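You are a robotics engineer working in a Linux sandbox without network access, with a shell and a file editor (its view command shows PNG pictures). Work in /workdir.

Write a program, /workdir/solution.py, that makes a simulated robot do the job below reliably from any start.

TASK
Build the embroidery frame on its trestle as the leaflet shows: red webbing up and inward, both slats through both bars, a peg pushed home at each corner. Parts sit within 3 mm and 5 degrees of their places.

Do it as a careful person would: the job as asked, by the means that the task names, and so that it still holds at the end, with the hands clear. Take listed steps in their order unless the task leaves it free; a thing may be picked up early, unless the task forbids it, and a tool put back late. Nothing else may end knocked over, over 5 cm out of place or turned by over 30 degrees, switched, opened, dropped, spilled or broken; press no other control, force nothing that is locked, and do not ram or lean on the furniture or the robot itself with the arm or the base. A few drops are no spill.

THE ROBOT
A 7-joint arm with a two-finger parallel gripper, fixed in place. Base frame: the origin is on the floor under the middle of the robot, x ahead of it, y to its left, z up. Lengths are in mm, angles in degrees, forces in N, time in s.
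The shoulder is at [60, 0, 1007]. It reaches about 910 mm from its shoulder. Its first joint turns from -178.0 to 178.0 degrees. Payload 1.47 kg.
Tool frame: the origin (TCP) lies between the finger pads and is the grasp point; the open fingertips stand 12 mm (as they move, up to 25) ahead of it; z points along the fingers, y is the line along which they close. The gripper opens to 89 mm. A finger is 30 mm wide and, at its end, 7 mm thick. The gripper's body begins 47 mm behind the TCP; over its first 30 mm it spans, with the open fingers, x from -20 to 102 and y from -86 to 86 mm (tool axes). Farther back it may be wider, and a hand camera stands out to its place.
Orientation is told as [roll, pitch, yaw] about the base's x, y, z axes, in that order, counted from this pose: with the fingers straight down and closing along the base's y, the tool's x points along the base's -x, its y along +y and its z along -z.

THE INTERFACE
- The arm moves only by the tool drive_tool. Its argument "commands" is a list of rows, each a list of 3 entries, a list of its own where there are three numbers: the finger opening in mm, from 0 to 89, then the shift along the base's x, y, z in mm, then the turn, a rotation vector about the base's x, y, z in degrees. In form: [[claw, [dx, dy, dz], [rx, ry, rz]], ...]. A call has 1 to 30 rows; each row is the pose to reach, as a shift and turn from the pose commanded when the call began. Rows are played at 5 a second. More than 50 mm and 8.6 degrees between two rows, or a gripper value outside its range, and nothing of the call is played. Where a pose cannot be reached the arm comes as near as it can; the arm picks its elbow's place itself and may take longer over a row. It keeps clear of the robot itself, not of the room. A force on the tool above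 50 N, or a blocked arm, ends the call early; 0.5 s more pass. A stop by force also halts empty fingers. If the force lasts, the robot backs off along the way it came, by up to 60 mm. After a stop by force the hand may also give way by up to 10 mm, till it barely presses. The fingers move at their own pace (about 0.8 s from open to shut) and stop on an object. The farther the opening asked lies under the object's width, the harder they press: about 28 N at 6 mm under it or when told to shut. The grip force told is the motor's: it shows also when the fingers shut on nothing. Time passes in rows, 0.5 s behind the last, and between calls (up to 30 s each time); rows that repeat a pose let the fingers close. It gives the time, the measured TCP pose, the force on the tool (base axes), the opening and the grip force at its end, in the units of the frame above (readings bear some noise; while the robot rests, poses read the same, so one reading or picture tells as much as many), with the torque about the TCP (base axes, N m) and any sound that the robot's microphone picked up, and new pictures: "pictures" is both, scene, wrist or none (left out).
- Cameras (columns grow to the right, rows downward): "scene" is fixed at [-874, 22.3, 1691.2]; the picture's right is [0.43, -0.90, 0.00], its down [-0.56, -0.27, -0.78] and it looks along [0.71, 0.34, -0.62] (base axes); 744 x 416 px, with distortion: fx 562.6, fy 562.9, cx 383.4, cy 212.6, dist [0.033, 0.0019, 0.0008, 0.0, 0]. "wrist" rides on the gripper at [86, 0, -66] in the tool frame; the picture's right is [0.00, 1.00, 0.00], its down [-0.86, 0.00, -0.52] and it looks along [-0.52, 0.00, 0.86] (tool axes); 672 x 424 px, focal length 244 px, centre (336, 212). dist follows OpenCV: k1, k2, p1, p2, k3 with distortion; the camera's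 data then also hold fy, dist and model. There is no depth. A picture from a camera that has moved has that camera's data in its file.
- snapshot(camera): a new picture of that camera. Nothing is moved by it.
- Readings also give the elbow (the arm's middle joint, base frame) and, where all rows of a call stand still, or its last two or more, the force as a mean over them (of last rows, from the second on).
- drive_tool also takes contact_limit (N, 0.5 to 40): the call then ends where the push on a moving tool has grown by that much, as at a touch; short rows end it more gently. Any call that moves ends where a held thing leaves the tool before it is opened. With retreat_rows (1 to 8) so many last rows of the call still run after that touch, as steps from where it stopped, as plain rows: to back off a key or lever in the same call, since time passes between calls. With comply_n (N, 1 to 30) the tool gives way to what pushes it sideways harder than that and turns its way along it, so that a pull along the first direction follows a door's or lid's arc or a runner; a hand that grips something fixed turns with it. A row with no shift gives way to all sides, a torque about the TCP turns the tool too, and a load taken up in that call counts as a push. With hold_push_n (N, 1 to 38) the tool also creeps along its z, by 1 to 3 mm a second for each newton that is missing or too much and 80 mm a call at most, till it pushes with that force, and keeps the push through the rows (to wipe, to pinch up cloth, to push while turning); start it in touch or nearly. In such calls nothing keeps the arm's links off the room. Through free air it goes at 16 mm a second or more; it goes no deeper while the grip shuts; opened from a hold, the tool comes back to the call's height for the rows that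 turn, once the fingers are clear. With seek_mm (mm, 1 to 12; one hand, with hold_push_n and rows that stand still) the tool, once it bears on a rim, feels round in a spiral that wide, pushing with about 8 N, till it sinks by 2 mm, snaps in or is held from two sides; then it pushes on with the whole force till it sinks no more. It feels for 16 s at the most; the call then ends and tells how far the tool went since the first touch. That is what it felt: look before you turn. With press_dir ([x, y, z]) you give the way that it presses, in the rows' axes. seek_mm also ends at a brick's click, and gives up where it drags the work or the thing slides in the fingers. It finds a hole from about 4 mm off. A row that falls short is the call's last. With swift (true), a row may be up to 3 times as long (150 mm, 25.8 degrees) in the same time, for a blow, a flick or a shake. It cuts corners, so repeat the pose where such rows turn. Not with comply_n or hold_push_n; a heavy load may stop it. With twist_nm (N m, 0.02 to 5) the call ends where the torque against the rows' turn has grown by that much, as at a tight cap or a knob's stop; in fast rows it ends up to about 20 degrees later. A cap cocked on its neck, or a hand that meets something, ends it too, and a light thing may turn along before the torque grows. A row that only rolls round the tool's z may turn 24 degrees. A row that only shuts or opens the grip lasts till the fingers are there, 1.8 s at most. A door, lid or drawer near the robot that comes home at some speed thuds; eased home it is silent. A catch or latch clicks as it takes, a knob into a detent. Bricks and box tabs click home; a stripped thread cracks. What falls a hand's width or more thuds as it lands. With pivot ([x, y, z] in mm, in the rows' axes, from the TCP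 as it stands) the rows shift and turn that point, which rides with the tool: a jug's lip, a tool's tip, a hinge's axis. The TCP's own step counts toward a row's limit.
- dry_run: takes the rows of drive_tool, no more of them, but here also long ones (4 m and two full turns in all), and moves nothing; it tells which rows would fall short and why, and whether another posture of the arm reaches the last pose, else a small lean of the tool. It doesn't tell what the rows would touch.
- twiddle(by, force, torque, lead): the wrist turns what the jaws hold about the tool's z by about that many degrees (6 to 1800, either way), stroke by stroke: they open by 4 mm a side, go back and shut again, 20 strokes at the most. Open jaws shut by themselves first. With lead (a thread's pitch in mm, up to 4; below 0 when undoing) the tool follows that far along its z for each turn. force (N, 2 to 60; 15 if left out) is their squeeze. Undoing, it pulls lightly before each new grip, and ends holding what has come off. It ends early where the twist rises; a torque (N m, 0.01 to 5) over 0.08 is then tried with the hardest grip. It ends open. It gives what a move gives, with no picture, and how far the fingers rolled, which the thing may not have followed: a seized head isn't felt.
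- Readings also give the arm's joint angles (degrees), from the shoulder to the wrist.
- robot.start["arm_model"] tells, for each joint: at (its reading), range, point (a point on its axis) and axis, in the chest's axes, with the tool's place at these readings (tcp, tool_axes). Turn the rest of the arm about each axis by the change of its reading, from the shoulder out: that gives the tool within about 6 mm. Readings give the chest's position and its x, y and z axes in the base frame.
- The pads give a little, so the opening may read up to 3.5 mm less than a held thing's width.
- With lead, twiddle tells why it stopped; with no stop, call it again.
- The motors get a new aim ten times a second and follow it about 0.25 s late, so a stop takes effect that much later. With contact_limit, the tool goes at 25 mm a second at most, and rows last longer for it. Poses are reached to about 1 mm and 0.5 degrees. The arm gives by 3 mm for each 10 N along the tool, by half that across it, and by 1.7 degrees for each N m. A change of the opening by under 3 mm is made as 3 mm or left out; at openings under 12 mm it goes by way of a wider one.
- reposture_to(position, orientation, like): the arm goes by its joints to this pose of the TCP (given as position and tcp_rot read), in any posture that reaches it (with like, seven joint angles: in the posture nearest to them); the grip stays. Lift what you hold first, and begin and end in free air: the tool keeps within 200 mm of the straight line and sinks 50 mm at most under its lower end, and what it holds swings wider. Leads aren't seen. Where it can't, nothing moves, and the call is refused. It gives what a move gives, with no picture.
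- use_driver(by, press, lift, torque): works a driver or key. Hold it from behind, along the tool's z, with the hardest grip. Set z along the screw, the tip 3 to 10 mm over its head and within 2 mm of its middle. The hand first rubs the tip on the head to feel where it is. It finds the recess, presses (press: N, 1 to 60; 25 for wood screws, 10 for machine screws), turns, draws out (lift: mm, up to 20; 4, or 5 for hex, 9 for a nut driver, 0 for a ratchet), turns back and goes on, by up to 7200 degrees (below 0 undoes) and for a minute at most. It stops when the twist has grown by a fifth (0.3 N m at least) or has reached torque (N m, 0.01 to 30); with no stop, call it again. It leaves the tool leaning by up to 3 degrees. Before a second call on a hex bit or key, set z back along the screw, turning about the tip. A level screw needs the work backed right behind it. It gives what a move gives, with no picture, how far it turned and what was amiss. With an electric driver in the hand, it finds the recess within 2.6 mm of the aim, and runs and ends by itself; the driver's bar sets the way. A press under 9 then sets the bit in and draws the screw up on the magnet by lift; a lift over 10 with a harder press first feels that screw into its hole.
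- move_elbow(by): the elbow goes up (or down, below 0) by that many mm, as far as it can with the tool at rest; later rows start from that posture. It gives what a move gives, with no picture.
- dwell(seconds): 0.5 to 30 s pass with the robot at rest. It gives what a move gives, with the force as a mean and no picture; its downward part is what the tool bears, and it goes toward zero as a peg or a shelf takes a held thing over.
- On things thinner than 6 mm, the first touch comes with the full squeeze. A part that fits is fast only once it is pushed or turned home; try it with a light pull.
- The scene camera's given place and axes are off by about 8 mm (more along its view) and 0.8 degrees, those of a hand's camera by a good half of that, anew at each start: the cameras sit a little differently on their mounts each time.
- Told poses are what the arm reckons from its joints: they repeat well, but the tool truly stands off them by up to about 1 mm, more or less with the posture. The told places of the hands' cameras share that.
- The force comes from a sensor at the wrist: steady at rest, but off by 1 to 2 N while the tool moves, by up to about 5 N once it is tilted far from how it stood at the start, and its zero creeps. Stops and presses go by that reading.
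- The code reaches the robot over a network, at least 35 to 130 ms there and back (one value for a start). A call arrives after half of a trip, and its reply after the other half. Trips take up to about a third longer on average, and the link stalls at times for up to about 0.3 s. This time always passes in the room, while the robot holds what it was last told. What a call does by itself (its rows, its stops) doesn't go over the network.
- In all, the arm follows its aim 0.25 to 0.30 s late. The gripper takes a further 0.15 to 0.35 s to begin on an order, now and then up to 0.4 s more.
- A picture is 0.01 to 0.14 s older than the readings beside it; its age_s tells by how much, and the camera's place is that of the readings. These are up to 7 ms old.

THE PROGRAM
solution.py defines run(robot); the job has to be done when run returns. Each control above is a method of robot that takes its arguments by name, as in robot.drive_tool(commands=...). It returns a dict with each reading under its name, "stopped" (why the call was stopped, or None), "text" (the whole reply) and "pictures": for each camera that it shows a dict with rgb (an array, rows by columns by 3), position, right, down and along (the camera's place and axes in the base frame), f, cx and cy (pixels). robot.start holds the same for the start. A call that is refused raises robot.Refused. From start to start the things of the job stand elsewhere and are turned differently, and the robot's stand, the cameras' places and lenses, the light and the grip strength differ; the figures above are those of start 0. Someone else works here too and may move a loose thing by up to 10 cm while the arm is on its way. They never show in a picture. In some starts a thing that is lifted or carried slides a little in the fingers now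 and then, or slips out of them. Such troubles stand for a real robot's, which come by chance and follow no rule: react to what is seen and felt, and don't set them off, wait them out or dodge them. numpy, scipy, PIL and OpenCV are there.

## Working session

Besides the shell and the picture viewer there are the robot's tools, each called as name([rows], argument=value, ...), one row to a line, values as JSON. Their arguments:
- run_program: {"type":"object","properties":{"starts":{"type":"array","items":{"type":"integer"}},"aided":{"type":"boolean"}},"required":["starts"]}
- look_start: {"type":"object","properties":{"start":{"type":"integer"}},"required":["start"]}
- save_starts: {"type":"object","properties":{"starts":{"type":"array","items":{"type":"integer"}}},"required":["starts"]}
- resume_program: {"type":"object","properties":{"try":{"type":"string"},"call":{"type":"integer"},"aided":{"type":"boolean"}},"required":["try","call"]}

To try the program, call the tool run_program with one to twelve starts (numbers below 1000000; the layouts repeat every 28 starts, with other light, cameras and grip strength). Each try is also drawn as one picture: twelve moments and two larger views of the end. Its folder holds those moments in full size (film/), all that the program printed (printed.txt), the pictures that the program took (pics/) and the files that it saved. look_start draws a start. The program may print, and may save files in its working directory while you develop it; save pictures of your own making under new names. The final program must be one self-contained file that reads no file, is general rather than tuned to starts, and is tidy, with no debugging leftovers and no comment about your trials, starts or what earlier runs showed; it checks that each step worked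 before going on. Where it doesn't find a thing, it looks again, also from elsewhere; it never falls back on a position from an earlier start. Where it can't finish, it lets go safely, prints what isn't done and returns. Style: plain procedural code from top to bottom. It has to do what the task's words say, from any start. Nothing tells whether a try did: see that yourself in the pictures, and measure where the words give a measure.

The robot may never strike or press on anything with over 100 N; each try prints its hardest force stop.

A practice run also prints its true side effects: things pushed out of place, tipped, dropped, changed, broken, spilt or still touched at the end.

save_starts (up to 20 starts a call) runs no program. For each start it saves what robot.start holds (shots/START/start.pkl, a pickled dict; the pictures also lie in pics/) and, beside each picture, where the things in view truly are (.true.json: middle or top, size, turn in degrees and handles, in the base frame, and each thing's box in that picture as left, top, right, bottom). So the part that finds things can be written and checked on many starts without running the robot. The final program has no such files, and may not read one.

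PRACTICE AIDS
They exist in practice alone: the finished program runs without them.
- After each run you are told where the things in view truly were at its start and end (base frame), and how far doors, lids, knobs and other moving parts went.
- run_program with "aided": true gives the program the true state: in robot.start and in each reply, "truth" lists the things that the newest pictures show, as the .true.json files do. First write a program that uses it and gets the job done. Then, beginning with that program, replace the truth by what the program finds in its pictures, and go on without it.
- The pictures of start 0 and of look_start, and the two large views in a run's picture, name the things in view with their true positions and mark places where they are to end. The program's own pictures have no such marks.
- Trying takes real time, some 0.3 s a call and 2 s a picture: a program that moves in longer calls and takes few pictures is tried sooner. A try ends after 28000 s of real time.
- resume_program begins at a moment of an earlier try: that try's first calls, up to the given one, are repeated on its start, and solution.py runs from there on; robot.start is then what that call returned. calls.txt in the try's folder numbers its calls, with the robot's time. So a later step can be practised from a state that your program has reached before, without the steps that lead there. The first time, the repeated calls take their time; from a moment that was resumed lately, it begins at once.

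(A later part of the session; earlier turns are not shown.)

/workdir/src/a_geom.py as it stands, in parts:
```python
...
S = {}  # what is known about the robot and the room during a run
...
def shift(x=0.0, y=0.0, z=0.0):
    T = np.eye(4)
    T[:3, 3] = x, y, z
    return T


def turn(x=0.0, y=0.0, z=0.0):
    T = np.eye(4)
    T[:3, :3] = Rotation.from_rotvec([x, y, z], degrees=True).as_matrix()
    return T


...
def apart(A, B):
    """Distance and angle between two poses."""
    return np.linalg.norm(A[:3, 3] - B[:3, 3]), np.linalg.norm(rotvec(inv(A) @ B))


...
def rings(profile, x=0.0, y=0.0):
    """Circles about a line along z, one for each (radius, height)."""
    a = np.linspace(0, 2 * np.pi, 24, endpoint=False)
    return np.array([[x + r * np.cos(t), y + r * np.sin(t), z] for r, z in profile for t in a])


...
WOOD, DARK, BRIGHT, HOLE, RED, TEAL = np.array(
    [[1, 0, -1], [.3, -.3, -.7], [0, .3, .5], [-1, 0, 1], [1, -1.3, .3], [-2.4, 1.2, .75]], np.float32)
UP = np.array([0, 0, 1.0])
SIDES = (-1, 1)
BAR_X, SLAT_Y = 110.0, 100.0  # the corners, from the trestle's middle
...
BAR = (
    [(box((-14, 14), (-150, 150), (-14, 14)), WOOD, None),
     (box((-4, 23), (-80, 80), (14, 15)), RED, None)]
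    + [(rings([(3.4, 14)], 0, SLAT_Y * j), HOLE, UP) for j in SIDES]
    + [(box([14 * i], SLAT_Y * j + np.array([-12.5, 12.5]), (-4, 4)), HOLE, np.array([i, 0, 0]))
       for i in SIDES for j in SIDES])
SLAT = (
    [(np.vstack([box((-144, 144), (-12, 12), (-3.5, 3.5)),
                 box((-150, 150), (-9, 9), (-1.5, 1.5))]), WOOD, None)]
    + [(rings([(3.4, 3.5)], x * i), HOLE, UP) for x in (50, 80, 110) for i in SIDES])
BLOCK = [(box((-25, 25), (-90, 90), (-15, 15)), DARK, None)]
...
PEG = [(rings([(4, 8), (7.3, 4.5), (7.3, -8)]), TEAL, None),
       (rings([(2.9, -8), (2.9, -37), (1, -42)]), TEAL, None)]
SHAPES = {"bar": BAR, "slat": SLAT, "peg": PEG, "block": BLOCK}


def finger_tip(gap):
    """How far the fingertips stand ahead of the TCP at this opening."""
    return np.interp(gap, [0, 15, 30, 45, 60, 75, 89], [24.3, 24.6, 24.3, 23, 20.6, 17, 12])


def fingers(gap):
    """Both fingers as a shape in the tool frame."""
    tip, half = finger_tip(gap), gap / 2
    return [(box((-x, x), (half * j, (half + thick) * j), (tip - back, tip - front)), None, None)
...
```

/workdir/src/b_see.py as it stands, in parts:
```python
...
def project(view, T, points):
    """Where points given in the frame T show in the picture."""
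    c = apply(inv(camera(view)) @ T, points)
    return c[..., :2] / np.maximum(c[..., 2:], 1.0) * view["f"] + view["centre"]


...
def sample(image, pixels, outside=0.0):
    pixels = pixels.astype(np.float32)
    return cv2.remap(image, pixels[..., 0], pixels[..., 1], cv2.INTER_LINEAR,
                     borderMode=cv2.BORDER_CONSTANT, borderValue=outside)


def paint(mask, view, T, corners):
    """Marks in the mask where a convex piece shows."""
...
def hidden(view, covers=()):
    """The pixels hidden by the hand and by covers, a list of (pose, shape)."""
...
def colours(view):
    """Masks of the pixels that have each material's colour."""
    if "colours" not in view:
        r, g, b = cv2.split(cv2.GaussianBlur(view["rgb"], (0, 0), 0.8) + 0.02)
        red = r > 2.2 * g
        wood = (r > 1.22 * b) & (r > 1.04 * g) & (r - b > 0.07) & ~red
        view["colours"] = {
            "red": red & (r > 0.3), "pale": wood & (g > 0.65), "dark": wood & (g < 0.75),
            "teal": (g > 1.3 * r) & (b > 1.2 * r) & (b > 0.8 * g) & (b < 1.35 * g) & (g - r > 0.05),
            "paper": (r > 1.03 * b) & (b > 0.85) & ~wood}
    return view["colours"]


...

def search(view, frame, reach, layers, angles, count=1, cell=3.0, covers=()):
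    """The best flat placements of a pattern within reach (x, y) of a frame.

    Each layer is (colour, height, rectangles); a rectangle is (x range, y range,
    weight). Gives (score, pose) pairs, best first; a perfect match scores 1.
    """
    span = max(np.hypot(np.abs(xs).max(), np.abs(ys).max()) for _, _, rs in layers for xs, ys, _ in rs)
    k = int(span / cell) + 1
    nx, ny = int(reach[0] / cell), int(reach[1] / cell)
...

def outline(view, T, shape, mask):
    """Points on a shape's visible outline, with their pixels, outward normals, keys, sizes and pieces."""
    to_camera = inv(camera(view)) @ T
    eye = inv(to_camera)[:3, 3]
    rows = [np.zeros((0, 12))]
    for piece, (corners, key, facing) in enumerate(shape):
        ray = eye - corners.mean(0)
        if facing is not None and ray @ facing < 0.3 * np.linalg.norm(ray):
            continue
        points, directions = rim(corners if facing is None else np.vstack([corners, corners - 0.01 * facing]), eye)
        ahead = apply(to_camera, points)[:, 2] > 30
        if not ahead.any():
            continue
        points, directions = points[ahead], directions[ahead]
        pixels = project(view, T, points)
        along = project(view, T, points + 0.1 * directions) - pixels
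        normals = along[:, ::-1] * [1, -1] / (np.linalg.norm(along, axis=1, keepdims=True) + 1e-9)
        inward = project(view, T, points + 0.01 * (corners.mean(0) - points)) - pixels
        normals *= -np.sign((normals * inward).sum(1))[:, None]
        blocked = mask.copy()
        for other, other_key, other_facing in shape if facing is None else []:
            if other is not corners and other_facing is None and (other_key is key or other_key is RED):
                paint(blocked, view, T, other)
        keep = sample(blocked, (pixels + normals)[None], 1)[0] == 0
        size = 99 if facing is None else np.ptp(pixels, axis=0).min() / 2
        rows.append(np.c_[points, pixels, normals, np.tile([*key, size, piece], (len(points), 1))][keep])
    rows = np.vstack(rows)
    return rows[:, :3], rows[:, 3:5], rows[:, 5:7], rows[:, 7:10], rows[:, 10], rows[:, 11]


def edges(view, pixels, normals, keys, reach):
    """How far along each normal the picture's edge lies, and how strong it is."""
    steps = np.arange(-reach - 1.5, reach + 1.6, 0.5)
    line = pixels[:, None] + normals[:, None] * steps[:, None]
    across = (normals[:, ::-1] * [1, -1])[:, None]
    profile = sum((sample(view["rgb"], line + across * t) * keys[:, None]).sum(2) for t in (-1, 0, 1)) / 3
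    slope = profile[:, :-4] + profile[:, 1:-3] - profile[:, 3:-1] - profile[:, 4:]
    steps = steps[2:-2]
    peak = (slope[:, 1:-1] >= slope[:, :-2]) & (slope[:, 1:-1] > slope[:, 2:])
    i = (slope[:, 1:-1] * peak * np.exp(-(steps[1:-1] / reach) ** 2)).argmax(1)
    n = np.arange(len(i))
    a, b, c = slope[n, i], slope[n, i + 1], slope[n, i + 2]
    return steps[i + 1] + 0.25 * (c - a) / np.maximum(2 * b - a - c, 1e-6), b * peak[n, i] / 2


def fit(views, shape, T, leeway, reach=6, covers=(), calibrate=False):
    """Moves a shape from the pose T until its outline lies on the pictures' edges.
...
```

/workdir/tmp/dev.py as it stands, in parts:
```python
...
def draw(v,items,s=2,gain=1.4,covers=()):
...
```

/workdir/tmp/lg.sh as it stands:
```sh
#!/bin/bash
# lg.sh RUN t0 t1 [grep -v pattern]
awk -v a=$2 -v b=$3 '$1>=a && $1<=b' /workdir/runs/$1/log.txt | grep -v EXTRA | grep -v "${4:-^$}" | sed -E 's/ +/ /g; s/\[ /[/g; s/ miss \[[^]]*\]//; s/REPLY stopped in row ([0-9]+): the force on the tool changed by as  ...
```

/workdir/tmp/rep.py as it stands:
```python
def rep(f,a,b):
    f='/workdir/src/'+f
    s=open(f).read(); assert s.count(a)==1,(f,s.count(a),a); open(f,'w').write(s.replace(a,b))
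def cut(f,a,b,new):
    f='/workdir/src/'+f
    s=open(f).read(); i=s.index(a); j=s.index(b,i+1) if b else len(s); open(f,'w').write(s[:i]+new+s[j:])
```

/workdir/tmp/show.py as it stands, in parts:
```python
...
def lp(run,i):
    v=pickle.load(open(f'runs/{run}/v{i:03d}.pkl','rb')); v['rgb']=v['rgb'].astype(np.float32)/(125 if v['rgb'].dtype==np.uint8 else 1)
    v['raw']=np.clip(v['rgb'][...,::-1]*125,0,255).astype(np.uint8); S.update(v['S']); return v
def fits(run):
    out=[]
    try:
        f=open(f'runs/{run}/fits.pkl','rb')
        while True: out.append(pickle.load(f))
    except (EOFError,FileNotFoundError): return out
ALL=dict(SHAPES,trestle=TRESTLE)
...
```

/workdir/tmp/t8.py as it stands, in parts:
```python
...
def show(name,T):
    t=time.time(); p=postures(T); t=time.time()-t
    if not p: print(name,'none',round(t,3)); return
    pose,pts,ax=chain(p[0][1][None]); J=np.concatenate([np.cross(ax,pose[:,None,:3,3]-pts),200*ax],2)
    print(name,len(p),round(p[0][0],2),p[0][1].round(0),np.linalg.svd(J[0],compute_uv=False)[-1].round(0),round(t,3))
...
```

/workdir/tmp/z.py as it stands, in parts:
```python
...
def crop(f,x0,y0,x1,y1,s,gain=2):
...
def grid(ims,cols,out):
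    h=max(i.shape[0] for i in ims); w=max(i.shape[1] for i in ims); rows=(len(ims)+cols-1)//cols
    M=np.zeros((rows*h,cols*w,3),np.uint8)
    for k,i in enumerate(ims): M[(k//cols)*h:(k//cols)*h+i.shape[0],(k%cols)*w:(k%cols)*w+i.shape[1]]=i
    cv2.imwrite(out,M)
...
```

run_program(starts=[0,3,5,8,9,10,11,12], aided=true)

```text
start 0: the program ran to its end; ended at 530 s after 312 calls; force stops 0; side effects: none; picture: runs/014_start0/film.png
truly, at the start (base frame, mm): frame bar middle [187.0, 530.0, 755.0], turned 4.0 degrees; frame slat middle [-263.0, 532.0, 755.0], turned 67.0 degrees; frame bar middle [290.0, 628.0, 755.0], turned -1.0 degrees; frame slat middle [-204.0, 506.0, 755.0], turned 67.0 degrees; corner peg middle [430.0, 416.0, 747.0], turned -147.0 degrees; corner peg middle [347.0, 453.0, 747.0], turned 6.0 degrees; corner peg middle [392.0, 664.0, 747.0], turned -79.0 degrees; corner peg middle [334.0, 502.0, 747.0], turned 138.0 degrees; corner peg block middle [380.0, 536.0, 755.0], turned 0.0 degrees
truly, at the end (base frame, mm): frame bar middle [-105.0, 537.0, 789.0], turned 0.0 degrees; frame slat middle [0.0, 637.0, 787.0], turned 0.0 degrees; frame bar middle [105.0, 536.0, 789.0], turned 180.0 degrees; frame slat middle [0.0, 437.0, 787.0], turned 180.0 degrees; corner peg middle [-110.0, 636.0, 793.0], turned -112.0 degrees; corner peg middle [109.0, 437.0, 793.0], turned -45.0 degrees; corner peg middle [-110.0, 437.0, 793.0], turned -140.0 degrees; corner peg middle [109.0, 637.0, 793.0], turned 105.0 degrees; corner peg block middle [380.0, 536.0, 755.0], turned 0.0 degrees; slat rest middle [-234.0, 519.0, 746.0], turned -23.0 degrees; leaflet middle [5.0, 856.0, 873.0], turned 7.0 degrees
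calls 313 looks 81 cpu 21 ['321 the peg is no longer where it was']

start 3: the program ran to its end; ended at 617 s after 357 calls; force stops 0; side effects: none; picture: runs/014_start3/film.png
truly, at the start (base frame, mm): frame bar middle [223.0, 584.0, 755.0], turned 3.0 degrees; frame slat middle [-251.0, 550.0, 755.0], turned 103.0 degrees; frame bar middle [286.0, 596.0, 755.0], turned 1.0 degrees; frame slat middle [-188.0, 564.0, 755.0], turned 103.0 degrees; corner peg middle [468.0, 581.0, 747.0], turned 110.0 degrees; corner peg middle [422.0, 532.0, 748.0], turned 172.0 degrees; corner peg middle [337.0, 651.0, 747.0], turned 177.0 degrees; corner peg middle [294.0, 799.0, 747.0], turned -2.0 degrees; corner peg block middle [380.0, 586.0, 755.0], turned 0.0 degrees
truly, at the end (base frame, mm): frame bar middle [-106.0, 587.0, 789.0], turned 0.0 degrees; frame slat middle [-1.0, 687.0, 787.0], turned 0.0 degrees; frame bar middle [105.0, 586.0, 789.0], turned 180.0 degrees; frame slat middle [0.0, 486.0, 787.0], turned 180.0 degrees; corner peg middle [-111.0, 687.0, 793.0], turned -149.0 degrees; corner peg middle [109.0, 686.0, 793.0], turned -71.0 degrees; corner peg middle [-111.0, 486.0, 793.0], turned -14.0 degrees; corner peg middle [109.0, 487.0, 793.0], turned -124.0 degrees; slat rest middle [-220.0, 557.0, 746.0], turned 13.0 degrees; leaflet middle [-50.0, 885.0, 873.0], turned 9.0 degrees
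calls 358 looks 89 cpu 26 ['80 the part has slipped out of the fingers', '276 the peg is no longer where it was']

start 5: the program ran to its end; ended at 528 s after 317 calls; force stops 0; side effects: none; picture: runs/014_start5/film.png
truly, at the start (base frame, mm): frame bar middle [554.0, 356.0, 755.0], turned -61.0 degrees; frame slat middle [167.0, 729.0, 755.0], turned 29.0 degrees; frame bar middle [584.0, 245.0, 755.0], turned -45.0 degrees; frame slat middle [198.0, 673.0, 755.0], turned 29.0 degrees; corner peg middle [572.0, 165.0, 747.0], turned -42.0 degrees; corner peg middle [586.0, 88.0, 770.0], turned -61.0 degrees; corner peg middle [668.0, 238.0, 747.0], turned 126.0 degrees; corner peg middle [777.0, 391.0, 747.0], turned -62.0 degrees; corner peg block middle [606.0, 99.0, 755.0], turned -61.0 degrees
truly, at the end (base frame, mm): frame bar middle [454.0, 376.0, 789.0], turned 135.0 degrees; frame slat middle [450.0, 521.0, 787.0], turned -45.0 degrees; frame bar middle [305.0, 525.0, 789.0], turned -45.0 degrees; frame slat middle [309.0, 379.0, 787.0], turned -45.0 degrees; corner peg middle [372.0, 599.0, 793.0], turned 72.0 degrees; corner peg middle [527.0, 444.0, 793.0], turned -27.0 degrees; corner peg middle [387.0, 302.0, 793.0], turned -90.0 degrees; corner peg middle [231.0, 457.0, 793.0], turned 101.0 degrees; slat rest middle [183.0, 701.0, 746.0], turned -61.0 degrees
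calls 318 looks 79 cpu 22 None

start 8: the program ran to its end; ended at 584 s after 342 calls; force stops 0; side effects: none; picture: runs/014_start8/film.png
truly, at the start (base frame, mm): frame bar middle [483.0, 327.0, 755.0], turned -54.0 degrees; frame slat middle [112.0, 643.0, 755.0], turned 47.0 degrees; frame bar middle [586.0, 221.0, 755.0], turned -48.0 degrees; frame slat middle [159.0, 599.0, 755.0], turned 47.0 degrees; corner peg middle [598.0, 27.0, 747.0], turned -2.0 degrees; corner peg middle [705.0, 62.0, 747.0], turned 70.0 degrees; corner peg middle [655.0, 103.0, 747.0], turned 160.0 degrees; corner peg middle [735.0, 257.0, 747.0], turned -162.0 degrees; slat rest middle [136.0, 621.0, 746.0], turned -43.0 degrees
truly, at the end (base frame, mm): frame bar middle [418.0, 340.0, 789.0], turned 135.0 degrees; frame slat middle [414.0, 486.0, 787.0], turned 135.0 degrees; frame bar middle [269.0, 490.0, 789.0], turned -45.0 degrees; frame slat middle [273.0, 344.0, 787.0], turned -45.0 degrees; corner peg middle [492.0, 408.0, 793.0], turned -101.0 degrees; corner peg middle [336.0, 564.0, 793.0], turned -78.0 degrees; corner peg middle [195.0, 423.0, 793.0], turned 85.0 degrees; corner peg middle [351.0, 266.0, 793.0], turned -32.0 degrees; corner peg block middle [612.0, 146.0, 755.0], turned -45.0 degrees
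calls 339 looks 84 cpu 23 ['276 the part has slipped out of the fingers']

start 9: the program ran to its end; ended at 416 s after 233 calls; force stops 0; side effects: none; picture: runs/014_start9/film.png
truly, at the start (base frame, mm): frame bar middle [553.0, 337.0, 755.0], turned -49.0 degrees; frame slat middle [156.0, 663.0, 755.0], turned 52.0 degrees; frame bar middle [592.0, 249.0, 755.0], turned -47.0 degrees; frame slat middle [206.0, 623.0, 755.0], turned 52.0 degrees; corner peg middle [616.0, 63.0, 747.0], turned 91.0 degrees; corner peg middle [761.0, 145.0, 747.0], turned -29.0 degrees; corner peg middle [708.0, 261.0, 770.0], turned -49.0 degrees; corner peg middle [817.0, 314.0, 747.0], turned 13.0 degrees
truly, at the end (base frame, mm): frame bar middle [454.0, 375.0, 789.0], turned 135.0 degrees; frame slat middle [329.0, 638.0, 786.0], turned 137.0 degrees; frame bar middle [304.0, 524.0, 789.0], turned -45.0 degrees; frame slat middle [309.0, 379.0, 787.0], turned -45.0 degrees; corner peg middle [616.0, 63.0, 747.0], turned 91.0 degrees; corner peg middle [761.0, 145.0, 747.0], turned -29.0 degrees; corner peg middle [708.0, 261.0, 770.0], turned -49.0 degrees; corner peg middle [817.0, 314.0, 747.0], turned 13.0 degrees; corner peg block middle [691.0, 246.0, 755.0], turned -49.0 degrees; leaflet middle [695.0, 637.0, 873.0], turned -45.0 degrees
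Not done: far slat, near left peg, near right peg, far left peg, far right peg
calls 234 looks 77 cpu 24 ['214 the slat has shifted in the fingers', '243 no loose slat is to be seen', '272 no loose slat is to be seen', '301 no loose slat is to be seen', '330 no loose slat is to be seen', '358 no loose slat is to be seen', '387 no loose slat is to be seen', '414 no loose slat is to be seen']

start 10: the program ran to its end; ended at 527 s after 317 calls; force stops 0; side effects: none; picture: runs/014_start10/film.png
truly, at the start (base frame, mm): frame bar middle [308.0, 528.0, 755.0], turned 8.0 degrees; frame slat middle [-192.0, 502.0, 755.0], turned 79.0 degrees; frame bar middle [390.0, 486.0, 755.0], turned 0.0 degrees; frame slat middle [-129.0, 489.0, 755.0], turned 79.0 degrees; corner peg middle [344.0, 330.0, 747.0], turned 34.0 degrees; corner peg middle [546.0, 507.0, 747.0], turned 178.0 degrees; corner peg middle [438.0, 503.0, 747.0], turned 9.0 degrees; corner peg middle [448.0, 659.0, 747.0], turned 163.0 degrees; corner peg block middle [480.0, 486.0, 755.0], turned 0.0 degrees
truly, at the end (base frame, mm): frame bar middle [205.0, 486.0, 789.0], turned 180.0 degrees; frame slat middle [100.0, 586.0, 787.0], turned 180.0 degrees; frame bar middle [-5.0, 487.0, 789.0], turned 0.0 degrees; frame slat middle [100.0, 387.0, 787.0], turned 0.0 degrees; corner peg middle [-10.0, 587.0, 793.0], turned -80.0 degrees; corner peg middle [-10.0, 387.0, 793.0], turned -15.0 degrees; corner peg middle [210.0, 387.0, 793.0], turned -125.0 degrees; slat rest middle [-160.0, 496.0, 746.0], turned -11.0 degrees; leaflet middle [-8.0, 818.0, 873.0], turned 16.0 degrees
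calls 318 looks 79 cpu 22 None

start 11: the program ran to its end; ended at 510 s after 312 calls; force stops 0; side effects: none; picture: runs/014_start11/film.png
truly, at the start (base frame, mm): frame bar middle [298.0, 527.0, 755.0], turned -175.0 degrees; frame slat middle [-152.0, 531.0, 755.0], turned 99.0 degrees; frame bar middle [403.0, 538.0, 755.0], turned 174.0 degrees; frame slat middle [-89.0, 540.0, 755.0], turned 99.0 degrees; corner peg middle [531.0, 393.0, 747.0], turned -59.0 degrees; corner peg middle [537.0, 476.0, 747.0], turned 175.0 degrees; corner peg middle [537.0, 649.0, 747.0], turned -102.0 degrees; corner peg middle [588.0, 510.0, 747.0], turned -56.0 degrees; slat rest middle [-120.0, 535.0, 746.0], turned 9.0 degrees
truly, at the end (base frame, mm): frame bar middle [206.0, 536.0, 789.0], turned 180.0 degrees; frame slat middle [101.0, 637.0, 787.0], turned -180.0 degrees; frame bar middle [-5.0, 537.0, 789.0], turned 0.0 degrees; frame slat middle [100.0, 436.0, 787.0], turned 180.0 degrees; corner peg middle [211.0, 637.0, 793.0], turned -107.0 degrees; corner peg middle [-9.0, 436.0, 793.0], turned 15.0 degrees; corner peg middle [211.0, 437.0, 793.0], turned -130.0 degrees; corner peg block middle [480.0, 536.0, 755.0], turned 0.0 degrees; slat rest middle [-120.0, 535.0, 746.0], turned 9.0 degrees; leaflet middle [109.0, 859.0, 873.0], turned -1.0 degrees
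calls 313 looks 80 cpu 21 None

start 12: the program ran to its end; ended at 580 s after 343 calls; force stops 0; side effects: none; picture: runs/014_start12/film.png
truly, at the start (base frame, mm): frame bar middle [209.0, 581.0, 755.0], turned -10.0 degrees; frame slat middle [-285.0, 566.0, 755.0], turned 97.0 degrees; frame bar middle [290.0, 586.0, 755.0], turned 0.0 degrees; frame slat middle [-221.0, 574.0, 755.0], turned 97.0 degrees; corner peg middle [358.0, 443.0, 747.0], turned 39.0 degrees; corner peg middle [345.0, 550.0, 747.0], turned -172.0 degrees; corner peg middle [334.0, 620.0, 747.0], turned 179.0 degrees; corner peg middle [459.0, 634.0, 747.0], turned -176.0 degrees; slat rest middle [-253.0, 570.0, 746.0], turned 7.0 degrees
truly, at the end (base frame, mm): frame bar middle [105.0, 586.0, 789.0], turned -180.0 degrees; frame slat middle [-1.0, 687.0, 787.0], turned 0.0 degrees; frame bar middle [-106.0, 586.0, 789.0], turned 0.0 degrees; frame slat middle [0.0, 487.0, 787.0], turned 0.0 degrees; corner peg middle [-110.0, 687.0, 793.0], turned -105.0 degrees; corner peg middle [-110.0, 487.0, 793.0], turned 164.0 degrees; corner peg middle [110.0, 487.0, 793.0], turned -130.0 degrees; corner peg middle [109.0, 687.0, 793.0], turned -105.0 degrees; slat rest middle [-253.0, 570.0, 746.0], turned 7.0 degrees; leaflet middle [-104.0, 894.0, 873.0], turned -10.0 degrees
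calls 344 looks 85 cpu 24 ['47 the part has slipped out of the fingers']
```

```bash
cd /workdir; for r in "014_start3 76 88" "014_start12 44 55" "014_start8 271 285"; do echo $r; tmp/lg.sh $r 'easiest\|look\|find_parts (.block\|claw' | cut -c1-150; done; echo S9; tmp/lg.sh 014_start9 180 217 'easiest\|look\|find_' | cut -c1-130; python3 tmp/show.py 014_start9 1.5 $(grep -B3 "MISHAP the slat has" runs/014_start9/log.txt | awk '/look/{print $3}') $(( $(grep -B3 "MISHAP the slat has" runs/014_start9/log.txt | awk '/look/{print $3}') - 1 ))
```

```text
014_start3 76 88
 78 move True limit 4 [285.53 10.25 41.12] [-0.51 -0.36 0.2 ] F [-0.2 -0.2 -0.1] [87 48 -24 82 22 55 147]
 80 REPLY stopped in row 4: the held thing left the tool; the commanded pose is now the measured one | clock: 80.5 position: [285.6, 596.4, 872.5] tcp
 80 MISHAP the part has slipped out of the fingers
 83 move True [285.84 10.58 149.52] [-0.4 -0.3 -0.7] F [-0.1 -0.1 0. ] [87 40 -26 77 18 68 149]
014_start12 44 55
 44 move True limit 4 [290.04 1.15 41.52] [0.39 1.33 0.39] F [-0.2 -0.1 0.1] [67 43 2 86 -2 50 -20]
 47 REPLY stopped in row 4: the held thing left the tool; the commanded pose is now the measured one | clock: 47.1 position: [289.2, 586.9, 879.8] tcp
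 47 MISHAP the part has slipped out of the fingers
 49 move True [289.35 0.21 149.52] [-0.1 -0.3 -0.2] F [-0.2 0.1 -0.1] [66 35 3 81 -2 64 -20]
 53 reposture [29.29 -129.82 378.02] [91 -27 3 130 -1 46 5] like off 3.0
 54 find_pegs () [[343, -20, 7, 7, -124, -124], [368, -155, 7, 86, 31, 31], [458, 64, 7, 4, -125, -125], [334, 50, 7, 0, 127, 127]]
 54 find_parts ('bar',) [[205, -4, 14, 0, 0, -10], [284, -3, 14, 0, 0, -5]]
014_start8 271 285
 271 fit peg [43] share 1.00 [464.44 -107.72 7.72 85.75 33.37 33.18] moved [-0.15 0.01 -0.26 0.18 -0.12 -0. ]
 274 move True limit 4 [466.26 -108.99 28.5 ] [0.47 0.2 -0.04] F [0. 0.3 1.7] [-8 30 4 112 25 41 68]
 276 REPLY stopped in row 4: the held thing left the tool; the commanded pose is now the measured one | clock: 276.4 position: [596.1, 9.1, 858.0] tcp
 276 MISHAP the part has slipped out of the fingers
 279 move True [465.45 -109.13 149.1 ] [-0.49 0.07 -1.1 ] F [0.1 0.1 -0.4] [-7 18 2 108 21 56 75]
 284 reposture [329.67 -99.73 278.26] [13 -20 -4 138 26 40 -54] like off 2.0
 285 find_pegs () [[373, 173, 8, 55, -88, -88], [460, -99, 8, 86, 31, 31], [519, 14, 8, 55, 87, 87], [433, 16, 8, 25, -113, -113]]
S9
 181 move True limit 4 [-305.14 -31.94 41.11] [0.29 0.24 0.38] F [0.1 -0.3 -0.4] [89 38 -5 101 -19 25 50]
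 182 claw 0 24.0 F [0.1 -0.2 -0.2]
 184 move True [-304.95 -32.33 131.41] [0.14 -0.28 0.1 ] F [0. 0.3 -0.7] [87 29 -2 100 -17 36 46]
 187 reposture [-263.55 100.18 138.35] [68 57 2 50 18 67 -72] like off 2.0
 188 fit slat [31] share 0.96 [-290.19 100.17 112.56 0.12 -0.15 -0.19] moved [-0.35 0.1 -0.36 0.08 -0.01 -0. ]
 189 move True [-260.11 99.91 74.55] [-0.54 -0.1 0.73] F [1.6 -0.9 0. ] [67 59 4 55 19 59 -75]
 190 move True [-258.98 100.19 72.55] [0.48 0.27 -1.15] F [1.4 -0.7 -0.6] [67 60 4 55 18 59 -75]
 191 fit slat [32] share 0.98 [-285.59 100.19 47.28 0.05 0.3 -0.09] moved [0. 0.05 0.23 0.12 0.05 0.03]
 191 fit trestle [32] share 0.95 [0.92 -0.04 0.2 -0. 0. 0.11] moved [0.92 -0.04 0.2 -0. 0. 0.11]
 192 move True [-253.61 99.48 74.05] [0.26 0.02 0.23] F [1.2 -0.8 -0.5] [66 59 4 57 18 59 -76]
 193 move True [-254.31 98.92 74.15] [-0.54 0.12 -0.1 ] F [1.3 -0.6 -0.1] [66 59 4 57 18 58 -76]
 196 move True limit 6 [-233.31 99.14 73.74] [0.47 0.18 -0.41] F [1.3 -0.1 -0.7] [65 56 4 60 18 58 -78]
 201 move True limit 6 [-142.03 99.65 74.29] [-0.63 0.34 0.56] F [2.9 2.8 -0.8] [58 49 2 73 21 56 -88]
 202 claw 34 33.9 F [1.3 -0.9 -0.1]
 204 move True [-140.99 98.99 159.09] [0.21 0.5 -0.3 ] F [1.7 -0.5 0.3] [57 43 3 68 19 65 -84]
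 205 claw 34 33.9 F [1.3 -0.6 0.1]
 206 reposture [-66.54 100.5 150.66] [62 43 -6 68 4 69 -78] like off 4.0
 207 fit slat [33] share 0.94 [-168.67 97.79 48.71 0.15 -1.4 1.97] moved [-0.39 -1.71 0.17 0.01 -1.1 1.49]
 208 move True [-67.91 101.34 101.06] [-0.06 0.17 0.45] F [0.2 0.2 1.1] [62 46 -5 70 2 64 -79]
 208 fit slat [34] share 1.00 [-168.76 97.97 47.98 0.15 -1.67 2.09] moved [-0.1 0.18 -0.73 -0.01 -0.27 0.12]
 212 move True limit 4 [-68.28 102.16 67.36] [-0.22 0.55 0.01] F [0.2 -0.1 0.5] [64 49 -7 71 4 60 -80]
 213 claw 0 24.0 F [0.5 0.2 0.5]
 214 fit slat [35] share 0.31 [-168.22 98.18 47.29 0.17 -1.69 2.08] moved [0.53 -0.34 -0.71 0.02 -0.01 0.09]
 214 MISHAP the slat has shifted in the fingers
 215 claw 34.0 34.5 F [0.3 0.1 0.4]
 216 move True [-68.38 102.2 150.56] [-0.21 0.21 0.4 ] F [0.2 0. 0.3] [63 44 -6 66 3 70 -79]
```

View /workdir/tmp/a.png

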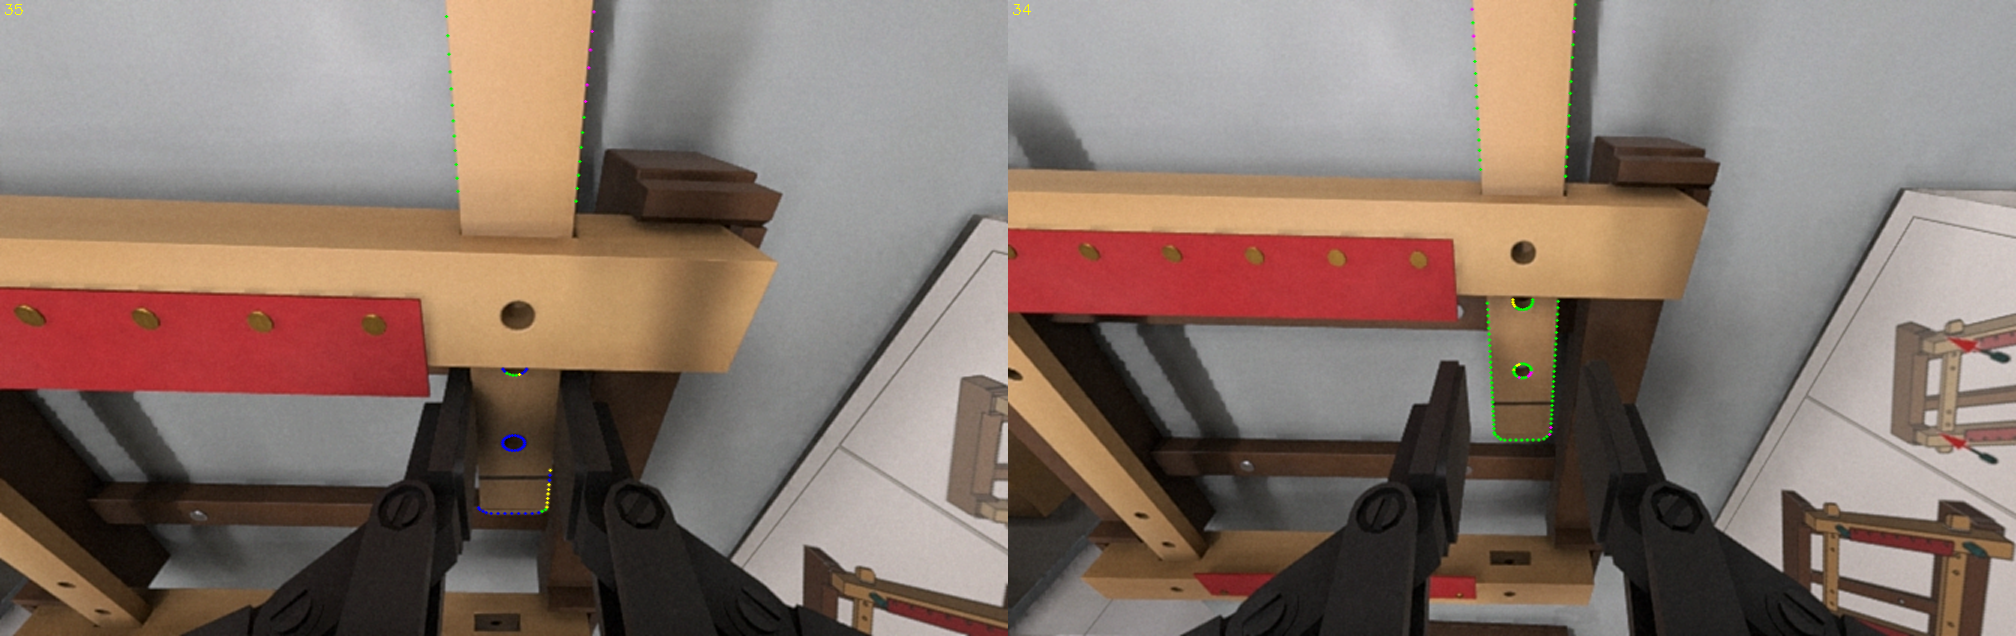

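```bash
cd /workdir && cat > tmp/scan.py <<'EOF'
import sys,glob,re,numpy as np
for f in sorted(sum([glob.glob(f'/workdir/runs/{r}*/log.txt') for r in sys.argv[1:]],[])):
    out=[]; gap=89
    for l in open(f):
        m=re.search(r'look \d+ .*gap ([\d.]+)',l)
        if m: gap=float(m[1])
        m=re.match(r' *(\d+) +fit (bar|slat|peg) \[(\d+)\] share ([\d.]+) \[(.*?)\] moved \[(.*?)\]',l)
        if m:
            d=np.array(m[6].split(),float); held=abs(gap-{'bar':36.8,'slat':24,'peg':14.8}[m[2]])<1.2
            if float(m[4])<0.62 or (held and (abs(d[:3]).max()>2 or abs(d[3:]).max()>2.5)):
                out.append(f"{m[1]}s {m[2]}{'*' if held else ''} v{m[3]} {m[4]} {d.round(1).tolist() if abs(d).max()>2 else ''}")
    print(f.split('/')[-2],' | '.join(out))
EOF
python3 tmp/scan.py 012 013 014
```

```text
012_start1 368s peg* v59 0.55 [0.0, -0.8, 0.8, 5.0, 3.1, -0.1]
013_start2 121s slat* v20 0.47  | 221s slat* v35 0.51 [0.3, -0.7, -2.2, 0.2, 0.4, 0.2] | 463s peg* v69 0.62 [-0.0, -0.9, 1.0, 2.7, -4.0, -0.0] | 465s peg* v70 0.90 [-0.9, -0.6, 0.3, -2.0, 2.8, -0.0]
013_start3 
013_start4 
013_start5 
013_start6 52s bar* v10 0.99 [1.1, -0.2, -2.0, -0.3, -0.6, 0.2] | 458s peg* v73 0.81 [-0.1, -0.6, 0.8, 3.3, -0.9, 0.1]
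013_start7 221s slat* v36 0.59  | 254s peg v43 0.57 
014_start0 321s peg v54 0.09 [0.7, 0.0, -0.0, -0.0, -2.4, -0.0]
014_start10 
014_start11 
014_start12 
014_start3 211s slat* v34 0.99 [0.4, -0.4, -3.0, 0.1, 1.0, 0.1] | 276s peg v45 0.04  | 383s peg v60 0.60  | 589s peg* v86 0.86 [-0.7, -1.8, 0.9, 3.5, -0.1, 0.1] | 591s peg* v87 1.00 [-0.1, -0.1, -0.1, -3.2, 0.2, -0.0]
014_start5 324s peg* v51 0.65 [0.1, -0.9, 0.9, 5.2, 2.0, 0.1] | 327s peg* v52 0.57  | 334s peg* v53 0.59 
014_start8 205s slat* v32 0.94 [-0.5, -0.1, -2.5, 0.0, 0.3, 0.2]
014_start9 146s slat* v24 0.59  | 214s slat* v35 0.31 
```

```bash
cd /workdir && cat > tmp/refit.py <<'EOF'
# refit.py runs... : refits logged fits with the current code; reports share statistics, and for decoys
__name__='x'
exec(open('/workdir/tmp/show.py').read())
rng=np.random.default_rng(0); R={}
for run in sorted(sum([[os.path.basename(d) for d in glob.glob(f'runs/{r}*')] for r in sys.argv[1:]],[])):
    for ids,name,T0,T,lee,k,m in fits(run):
        if name not in('bar','slat','peg') or len(ids)>1: continue
        v=lp(run,ids[-1]); S['mount']=m
        held=abs(v['gap']-{'bar':36.8,'slat':24,'peg':14.8}[name])<1.2
        T2,sh=fit([v],SHAPES[name],T0,lee,**k)
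        dec=fit([v],SHAPES[name],shift(*rng.choice([-1,1],2)*rng.uniform(25,45,2))@T0@turn(z=12),lee,**k)[1]
        R.setdefault(name+'*'*int(held),[]).append((sh,dec,apart(T,T2)[0],run[2:]+':%d'%ids[-1]))
for n,r in R.items():
    a=np.array([x[:3] for x in r])
    print(n,len(r),'share p5/25/50',np.percentile(a[:,0],[5,25,50]),'decoy p50/95/max',np.percentile(a[:,1],[50,95,100]),'moved p95/max',np.percentile(a[:,2],[95,100]),[(x[3],round(float(x[0]),2)) for x in sorted(r)[:4]])
EOF
python3 tmp/refit.py 013_start2 013_start7 014_start9 014_start5 012; python3 - <<'EOF'
exec(open('/workdir/tmp/rep.py').read())
rep('b_see.py','''    profile = sum((sample(view["rgb"], line + across * t) * keys[:, None]).sum(2) for t in (-1, 0, 1)) / 3
    slope = profile[:, :-4] + profile[:, 1:-3] - profile[:, 3:-1] - profile[:, 4:]
''','''    rgb = sum(sample(view["rgb"], line + across * t) for t in (-1, 0, 1)) / 3
    profile = (rgb * keys[:, None]).sum(2) / (0.25 + 0.75 * rgb.mean((1, 2)))[:, None]
    slope = profile[:, :-4] + profile[:, 1:-3] - profile[:, 3:-1] - profile[:, 4:]
''')
EOF
python3 tmp/refit.py 013_start2 013_start7 014_start9 014_start5 012
```

```text
bar 49 share p5/25/50 [0.79 0.9  0.95] decoy p50/95/max [0.04 0.28 0.47] moved p95/max [0.09 0.22] [('2_start1:60', 0.67), ('3_start7:53', 0.78), ('3_start7:61', 0.79), ('4_start5:52', 0.8)]
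bar* 11 share p5/25/50 [0.84 0.88 0.96] decoy p50/95/max [0.03 0.12 0.15] moved p95/max [0.29 0.31] [('2_start1:10', 0.84), ('3_start2:10', 0.84), ('4_start5:15', 0.86), ('3_start7:10', 0.9)]
slat 51 share p5/25/50 [0.82 0.9  0.96] decoy p50/95/max [0.06 0.26 0.95] moved p95/max [0.08 0.14] [('3_start7:23', 0.76), ('3_start7:34', 0.79), ('3_start2:22', 0.82), ('3_start2:37', 0.82)]
slat* 49 share p5/25/50 [0.64 0.8  0.92] decoy p50/95/max [0.   0.08 0.13] moved p95/max [0.33 2.05] [('4_start9:35', 0.32), ('3_start7:36', 0.59), ('4_start9:24', 0.63), ('2_start1:35', 0.65)]
peg 44 share p5/25/50 [0.63 0.94 0.98] decoy p50/95/max [0.01 0.15 0.18] moved p95/max [0.17 0.24] [('3_start7:43', 0.57), ('4_start5:41', 0.6), ('4_start5:42', 0.62), ('3_start7:42', 0.69)]
peg* 35 share p5/25/50 [0.59 0.73 0.9 ] decoy p50/95/max [0.   0.18 0.24] moved p95/max [0.12 0.2 ] [('4_start5:52', 0.57), ('2_start1:59', 0.58), ('4_start5:53', 0.6), ('3_start2:69', 0.6)]
bar 49 share p5/25/50 [0.83 0.9  0.96] decoy p50/95/max [0.05 0.32 0.48] moved p95/max [0.2  0.58] [('3_start7:53', 0.8), ('2_start1:60', 0.82), ('3_start7:61', 0.82), ('4_start5:55', 0.84)]
bar* 11 share p5/25/50 [0.84 0.88 0.96] decoy p50/95/max [0.05 0.11 0.12] moved p95/max [0.28 0.3 ] [('3_start2:10', 0.84), ('2_start1:10', 0.84), ('4_start5:15', 0.86), ('3_start7:10', 0.9)]
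slat 51 share p5/25/50 [0.83 0.9  0.96] decoy p50/95/max [0.09 0.2  0.36] moved p95/max [0.33 0.57] [('3_start7:23', 0.73), ('3_start7:34', 0.79), ('3_start2:37', 0.82), ('3_start2:22', 0.85)]
slat* 49 share p5/25/50 [0.87 0.92 0.96] decoy p50/95/max [0.02 0.12 0.2 ] moved p95/max [0.31 2.03] [('4_start9:35', 0.77), ('3_start2:24', 0.86), ('2_start1:20', 0.87), ('2_start1:35', 0.88)]
peg 44 share p5/25/50 [0.7  0.92 0.98] decoy p50/95/max [0.02 0.23 0.47] moved p95/max [0.21 0.31] [('3_start7:43', 0.61), ('4_start5:42', 0.69), ('4_start5:41', 0.69), ('3_start7:42', 0.74)]
peg* 35 share p5/25/50 [0.62 0.76 0.95] decoy p50/95/max [0.   0.25 0.42] moved p95/max [0.13 0.19] [('2_start1:59', 0.55), ('4_start5:53', 0.59), ('4_start5:65', 0.63), ('4_start5:52', 0.63)]
```

```bash
cd /workdir && cat > tmp/multi.py <<'EOF'
# multi.py scale x0,y0,x1,y1 run:id ... : overlays (refitted) from several runs
__name__='x'
exec(open('/workdir/tmp/show.py').read())
sc=float(sys.argv[1]); crop=list(map(int,sys.argv[2].split(','))); ims=[]
for a in sys.argv[3:]:
    run,i=a.split(':'); run=os.path.basename(glob.glob(f'runs/*{run}')[0]); raw=i[0]=='-'; i=abs(int(i)); v=lp(run,i)
    im=cv2.resize(cv2.convertScaleAbs(v['raw'],alpha=1.3),None,fx=sc,fy=sc,interpolation=cv2.INTER_CUBIC); base=im.copy()
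    for ids,name,T0,T,lee,k,m in fits(run):
        if ids[-1]==i and name in ALL and name!='trestle' and not raw:
            S['mount']=m; d=draw(v,[(T,ALL[name])],s=sc,gain=1.3,covers=k.get('covers',())); m=(d!=base).any(2); im[m]=d[m]
    im=im[int(crop[1]*sc):int(crop[3]*sc),int(crop[0]*sc):int(crop[2]*sc)].copy(); cv2.putText(im,a,(3,14),0,.5,(0,255,255)); ims.append(im)
grid(ims,max(1,min(len(ims),int(2050/ims[0].shape[1]))),'tmp/a.png')
EOF
python3 tmp/multi.py 4 280,180,400,340 012_start1:59 014_start5:53 013_start7:43 014_start5:41
```

```text
(no output)
```

View /workdir/tmp/a.png

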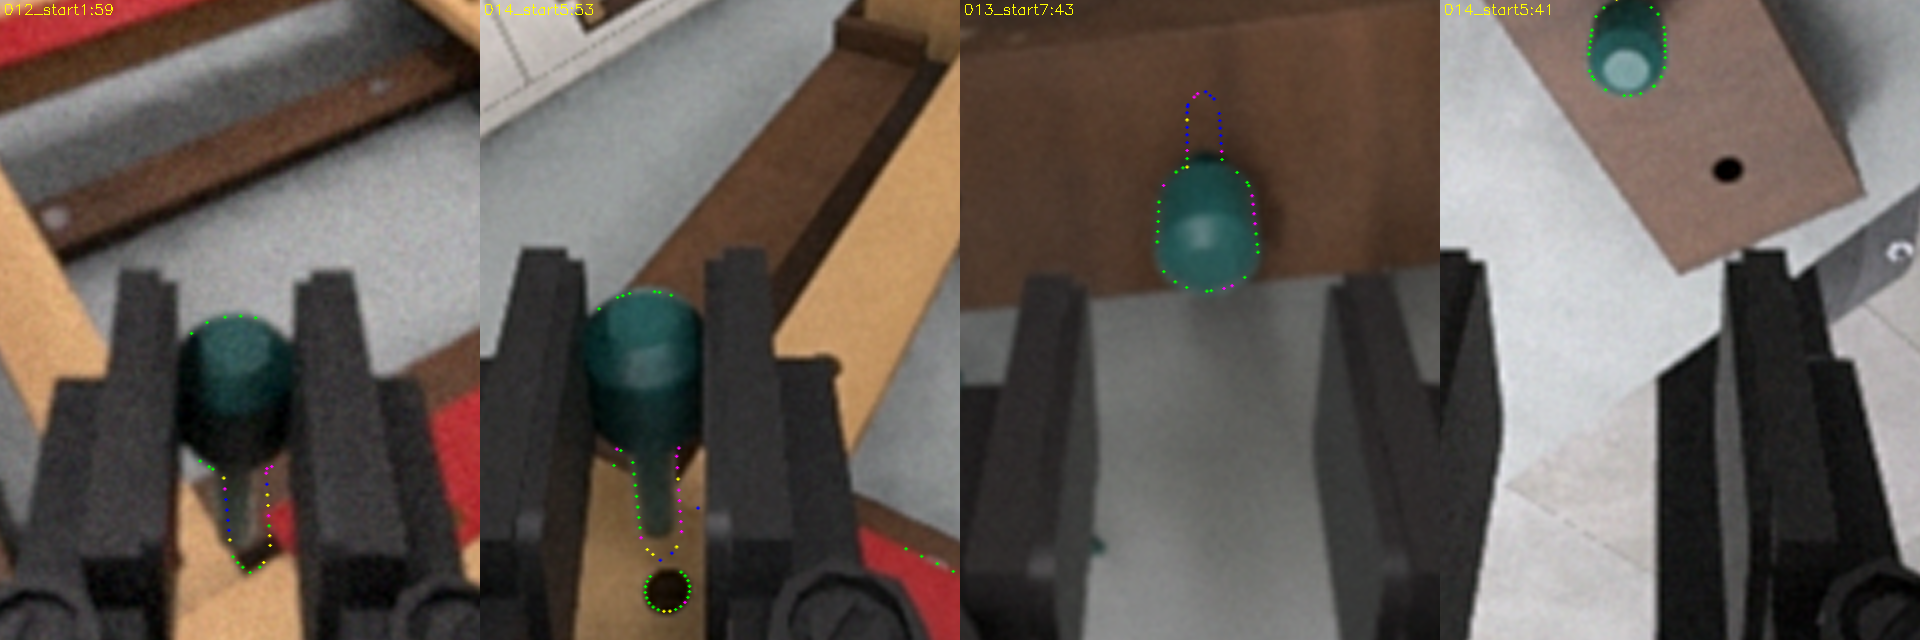

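```bash
cd /workdir
cp -r src src_014
python3 - <<'EOF'
exec(open('/workdir/tmp/rep.py').read())
# ---- shapes
rep('a_geom.py','''    + [(rings([(3.4, 14)], 0, SLAT_Y * j), HOLE, UP) for j in SIDES]
''','''    + [(rings([(3.4, 14 * k)], 0, SLAT_Y * j), HOLE, UP * k) for j in SIDES for k in SIDES]
''')
rep('a_geom.py','''SHAPES = {"bar": BAR, "slat": SLAT, "peg": PEG, "block": BLOCK}
''','''SHAPES = {"bar": BAR, "slat": SLAT, "peg": PEG, "block": BLOCK}


def upright(T):
    return T[2, 2] > 0.8


def showing(kind, T):
    """The pieces that show of a part with pose T: a standing peg has its shaft in a hole."""
    return PEG[:1] if kind == "peg" and upright(T) else SHAPES[kind]
''')
# ---- seeing
rep('b_see.py','''def outline(view''','''def behind(points, eye, corners):
    """Which of the points a convex piece hides from the eye."""
    faces = ConvexHull(corners).equations
    start, end = faces @ [*eye, 1] + 0.3, points @ faces[:, :3].T + faces[:, 3] + 0.3
    crossing = start / (start - end + 1e-9)
    return np.where(end < start, crossing, 0).max(1) < np.where(end > start, crossing, 1).min(1).clip(None, 1)


def outline(view''')
rep('b_see.py','''        blocked = mask.copy()
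        for other, other_key, other_facing in shape if facing is None else []:
            if other is not corners and other_facing is None and (other_key is key or other_key is RED):
                paint(blocked, view, T, other)
        keep = sample(blocked, (pixels + normals)[None], 1)[0] == 0
''','''        blocked, keep = mask.copy(), np.ones(len(points), bool)
        for other, other_key, other_facing in shape:
            if other is not corners and facing is None and other_facing is None:
                if key is RED:
                    keep &= ~behind(points, eye, other)
                else:
                    paint(blocked, view, T, other)
        keep &= sample(blocked, (pixels + normals)[None], 1)[0] == 0
''')
rep('b_see.py','''            "red": red & (r > 0.3), "pale": wood & (g > 0.65), "dark": wood & (g < 0.75),
''','''            "red": red & (r > 0.3), "pale": wood & (g > 0.65), "dark": wood & (g < 0.75),
            "part": red & (r > 0.3) | wood & (g > 0.5),
''')
rep('b_see.py','''def search(view''','''def confirmed(view, colour, T, points):
    """For each of the points in the frame T: 1 if it shows in this colour, -1 if not, 0 if the hand hides it."""
    if "hand" not in view:
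        view["hand"] = hidden(view)
    votes = (2 * colours(view)[colour].astype(np.float32) - 1) * (view["hand"] == 0)
    return sample(votes, project(view, T, points).reshape(-1, points.shape[-2], 2)).reshape(points.shape[:-1])


def search(view''')
EOF
grep -n "other_key" src/b_see.py
```

```text
177:        for other, other_key, other_facing in shape:
```

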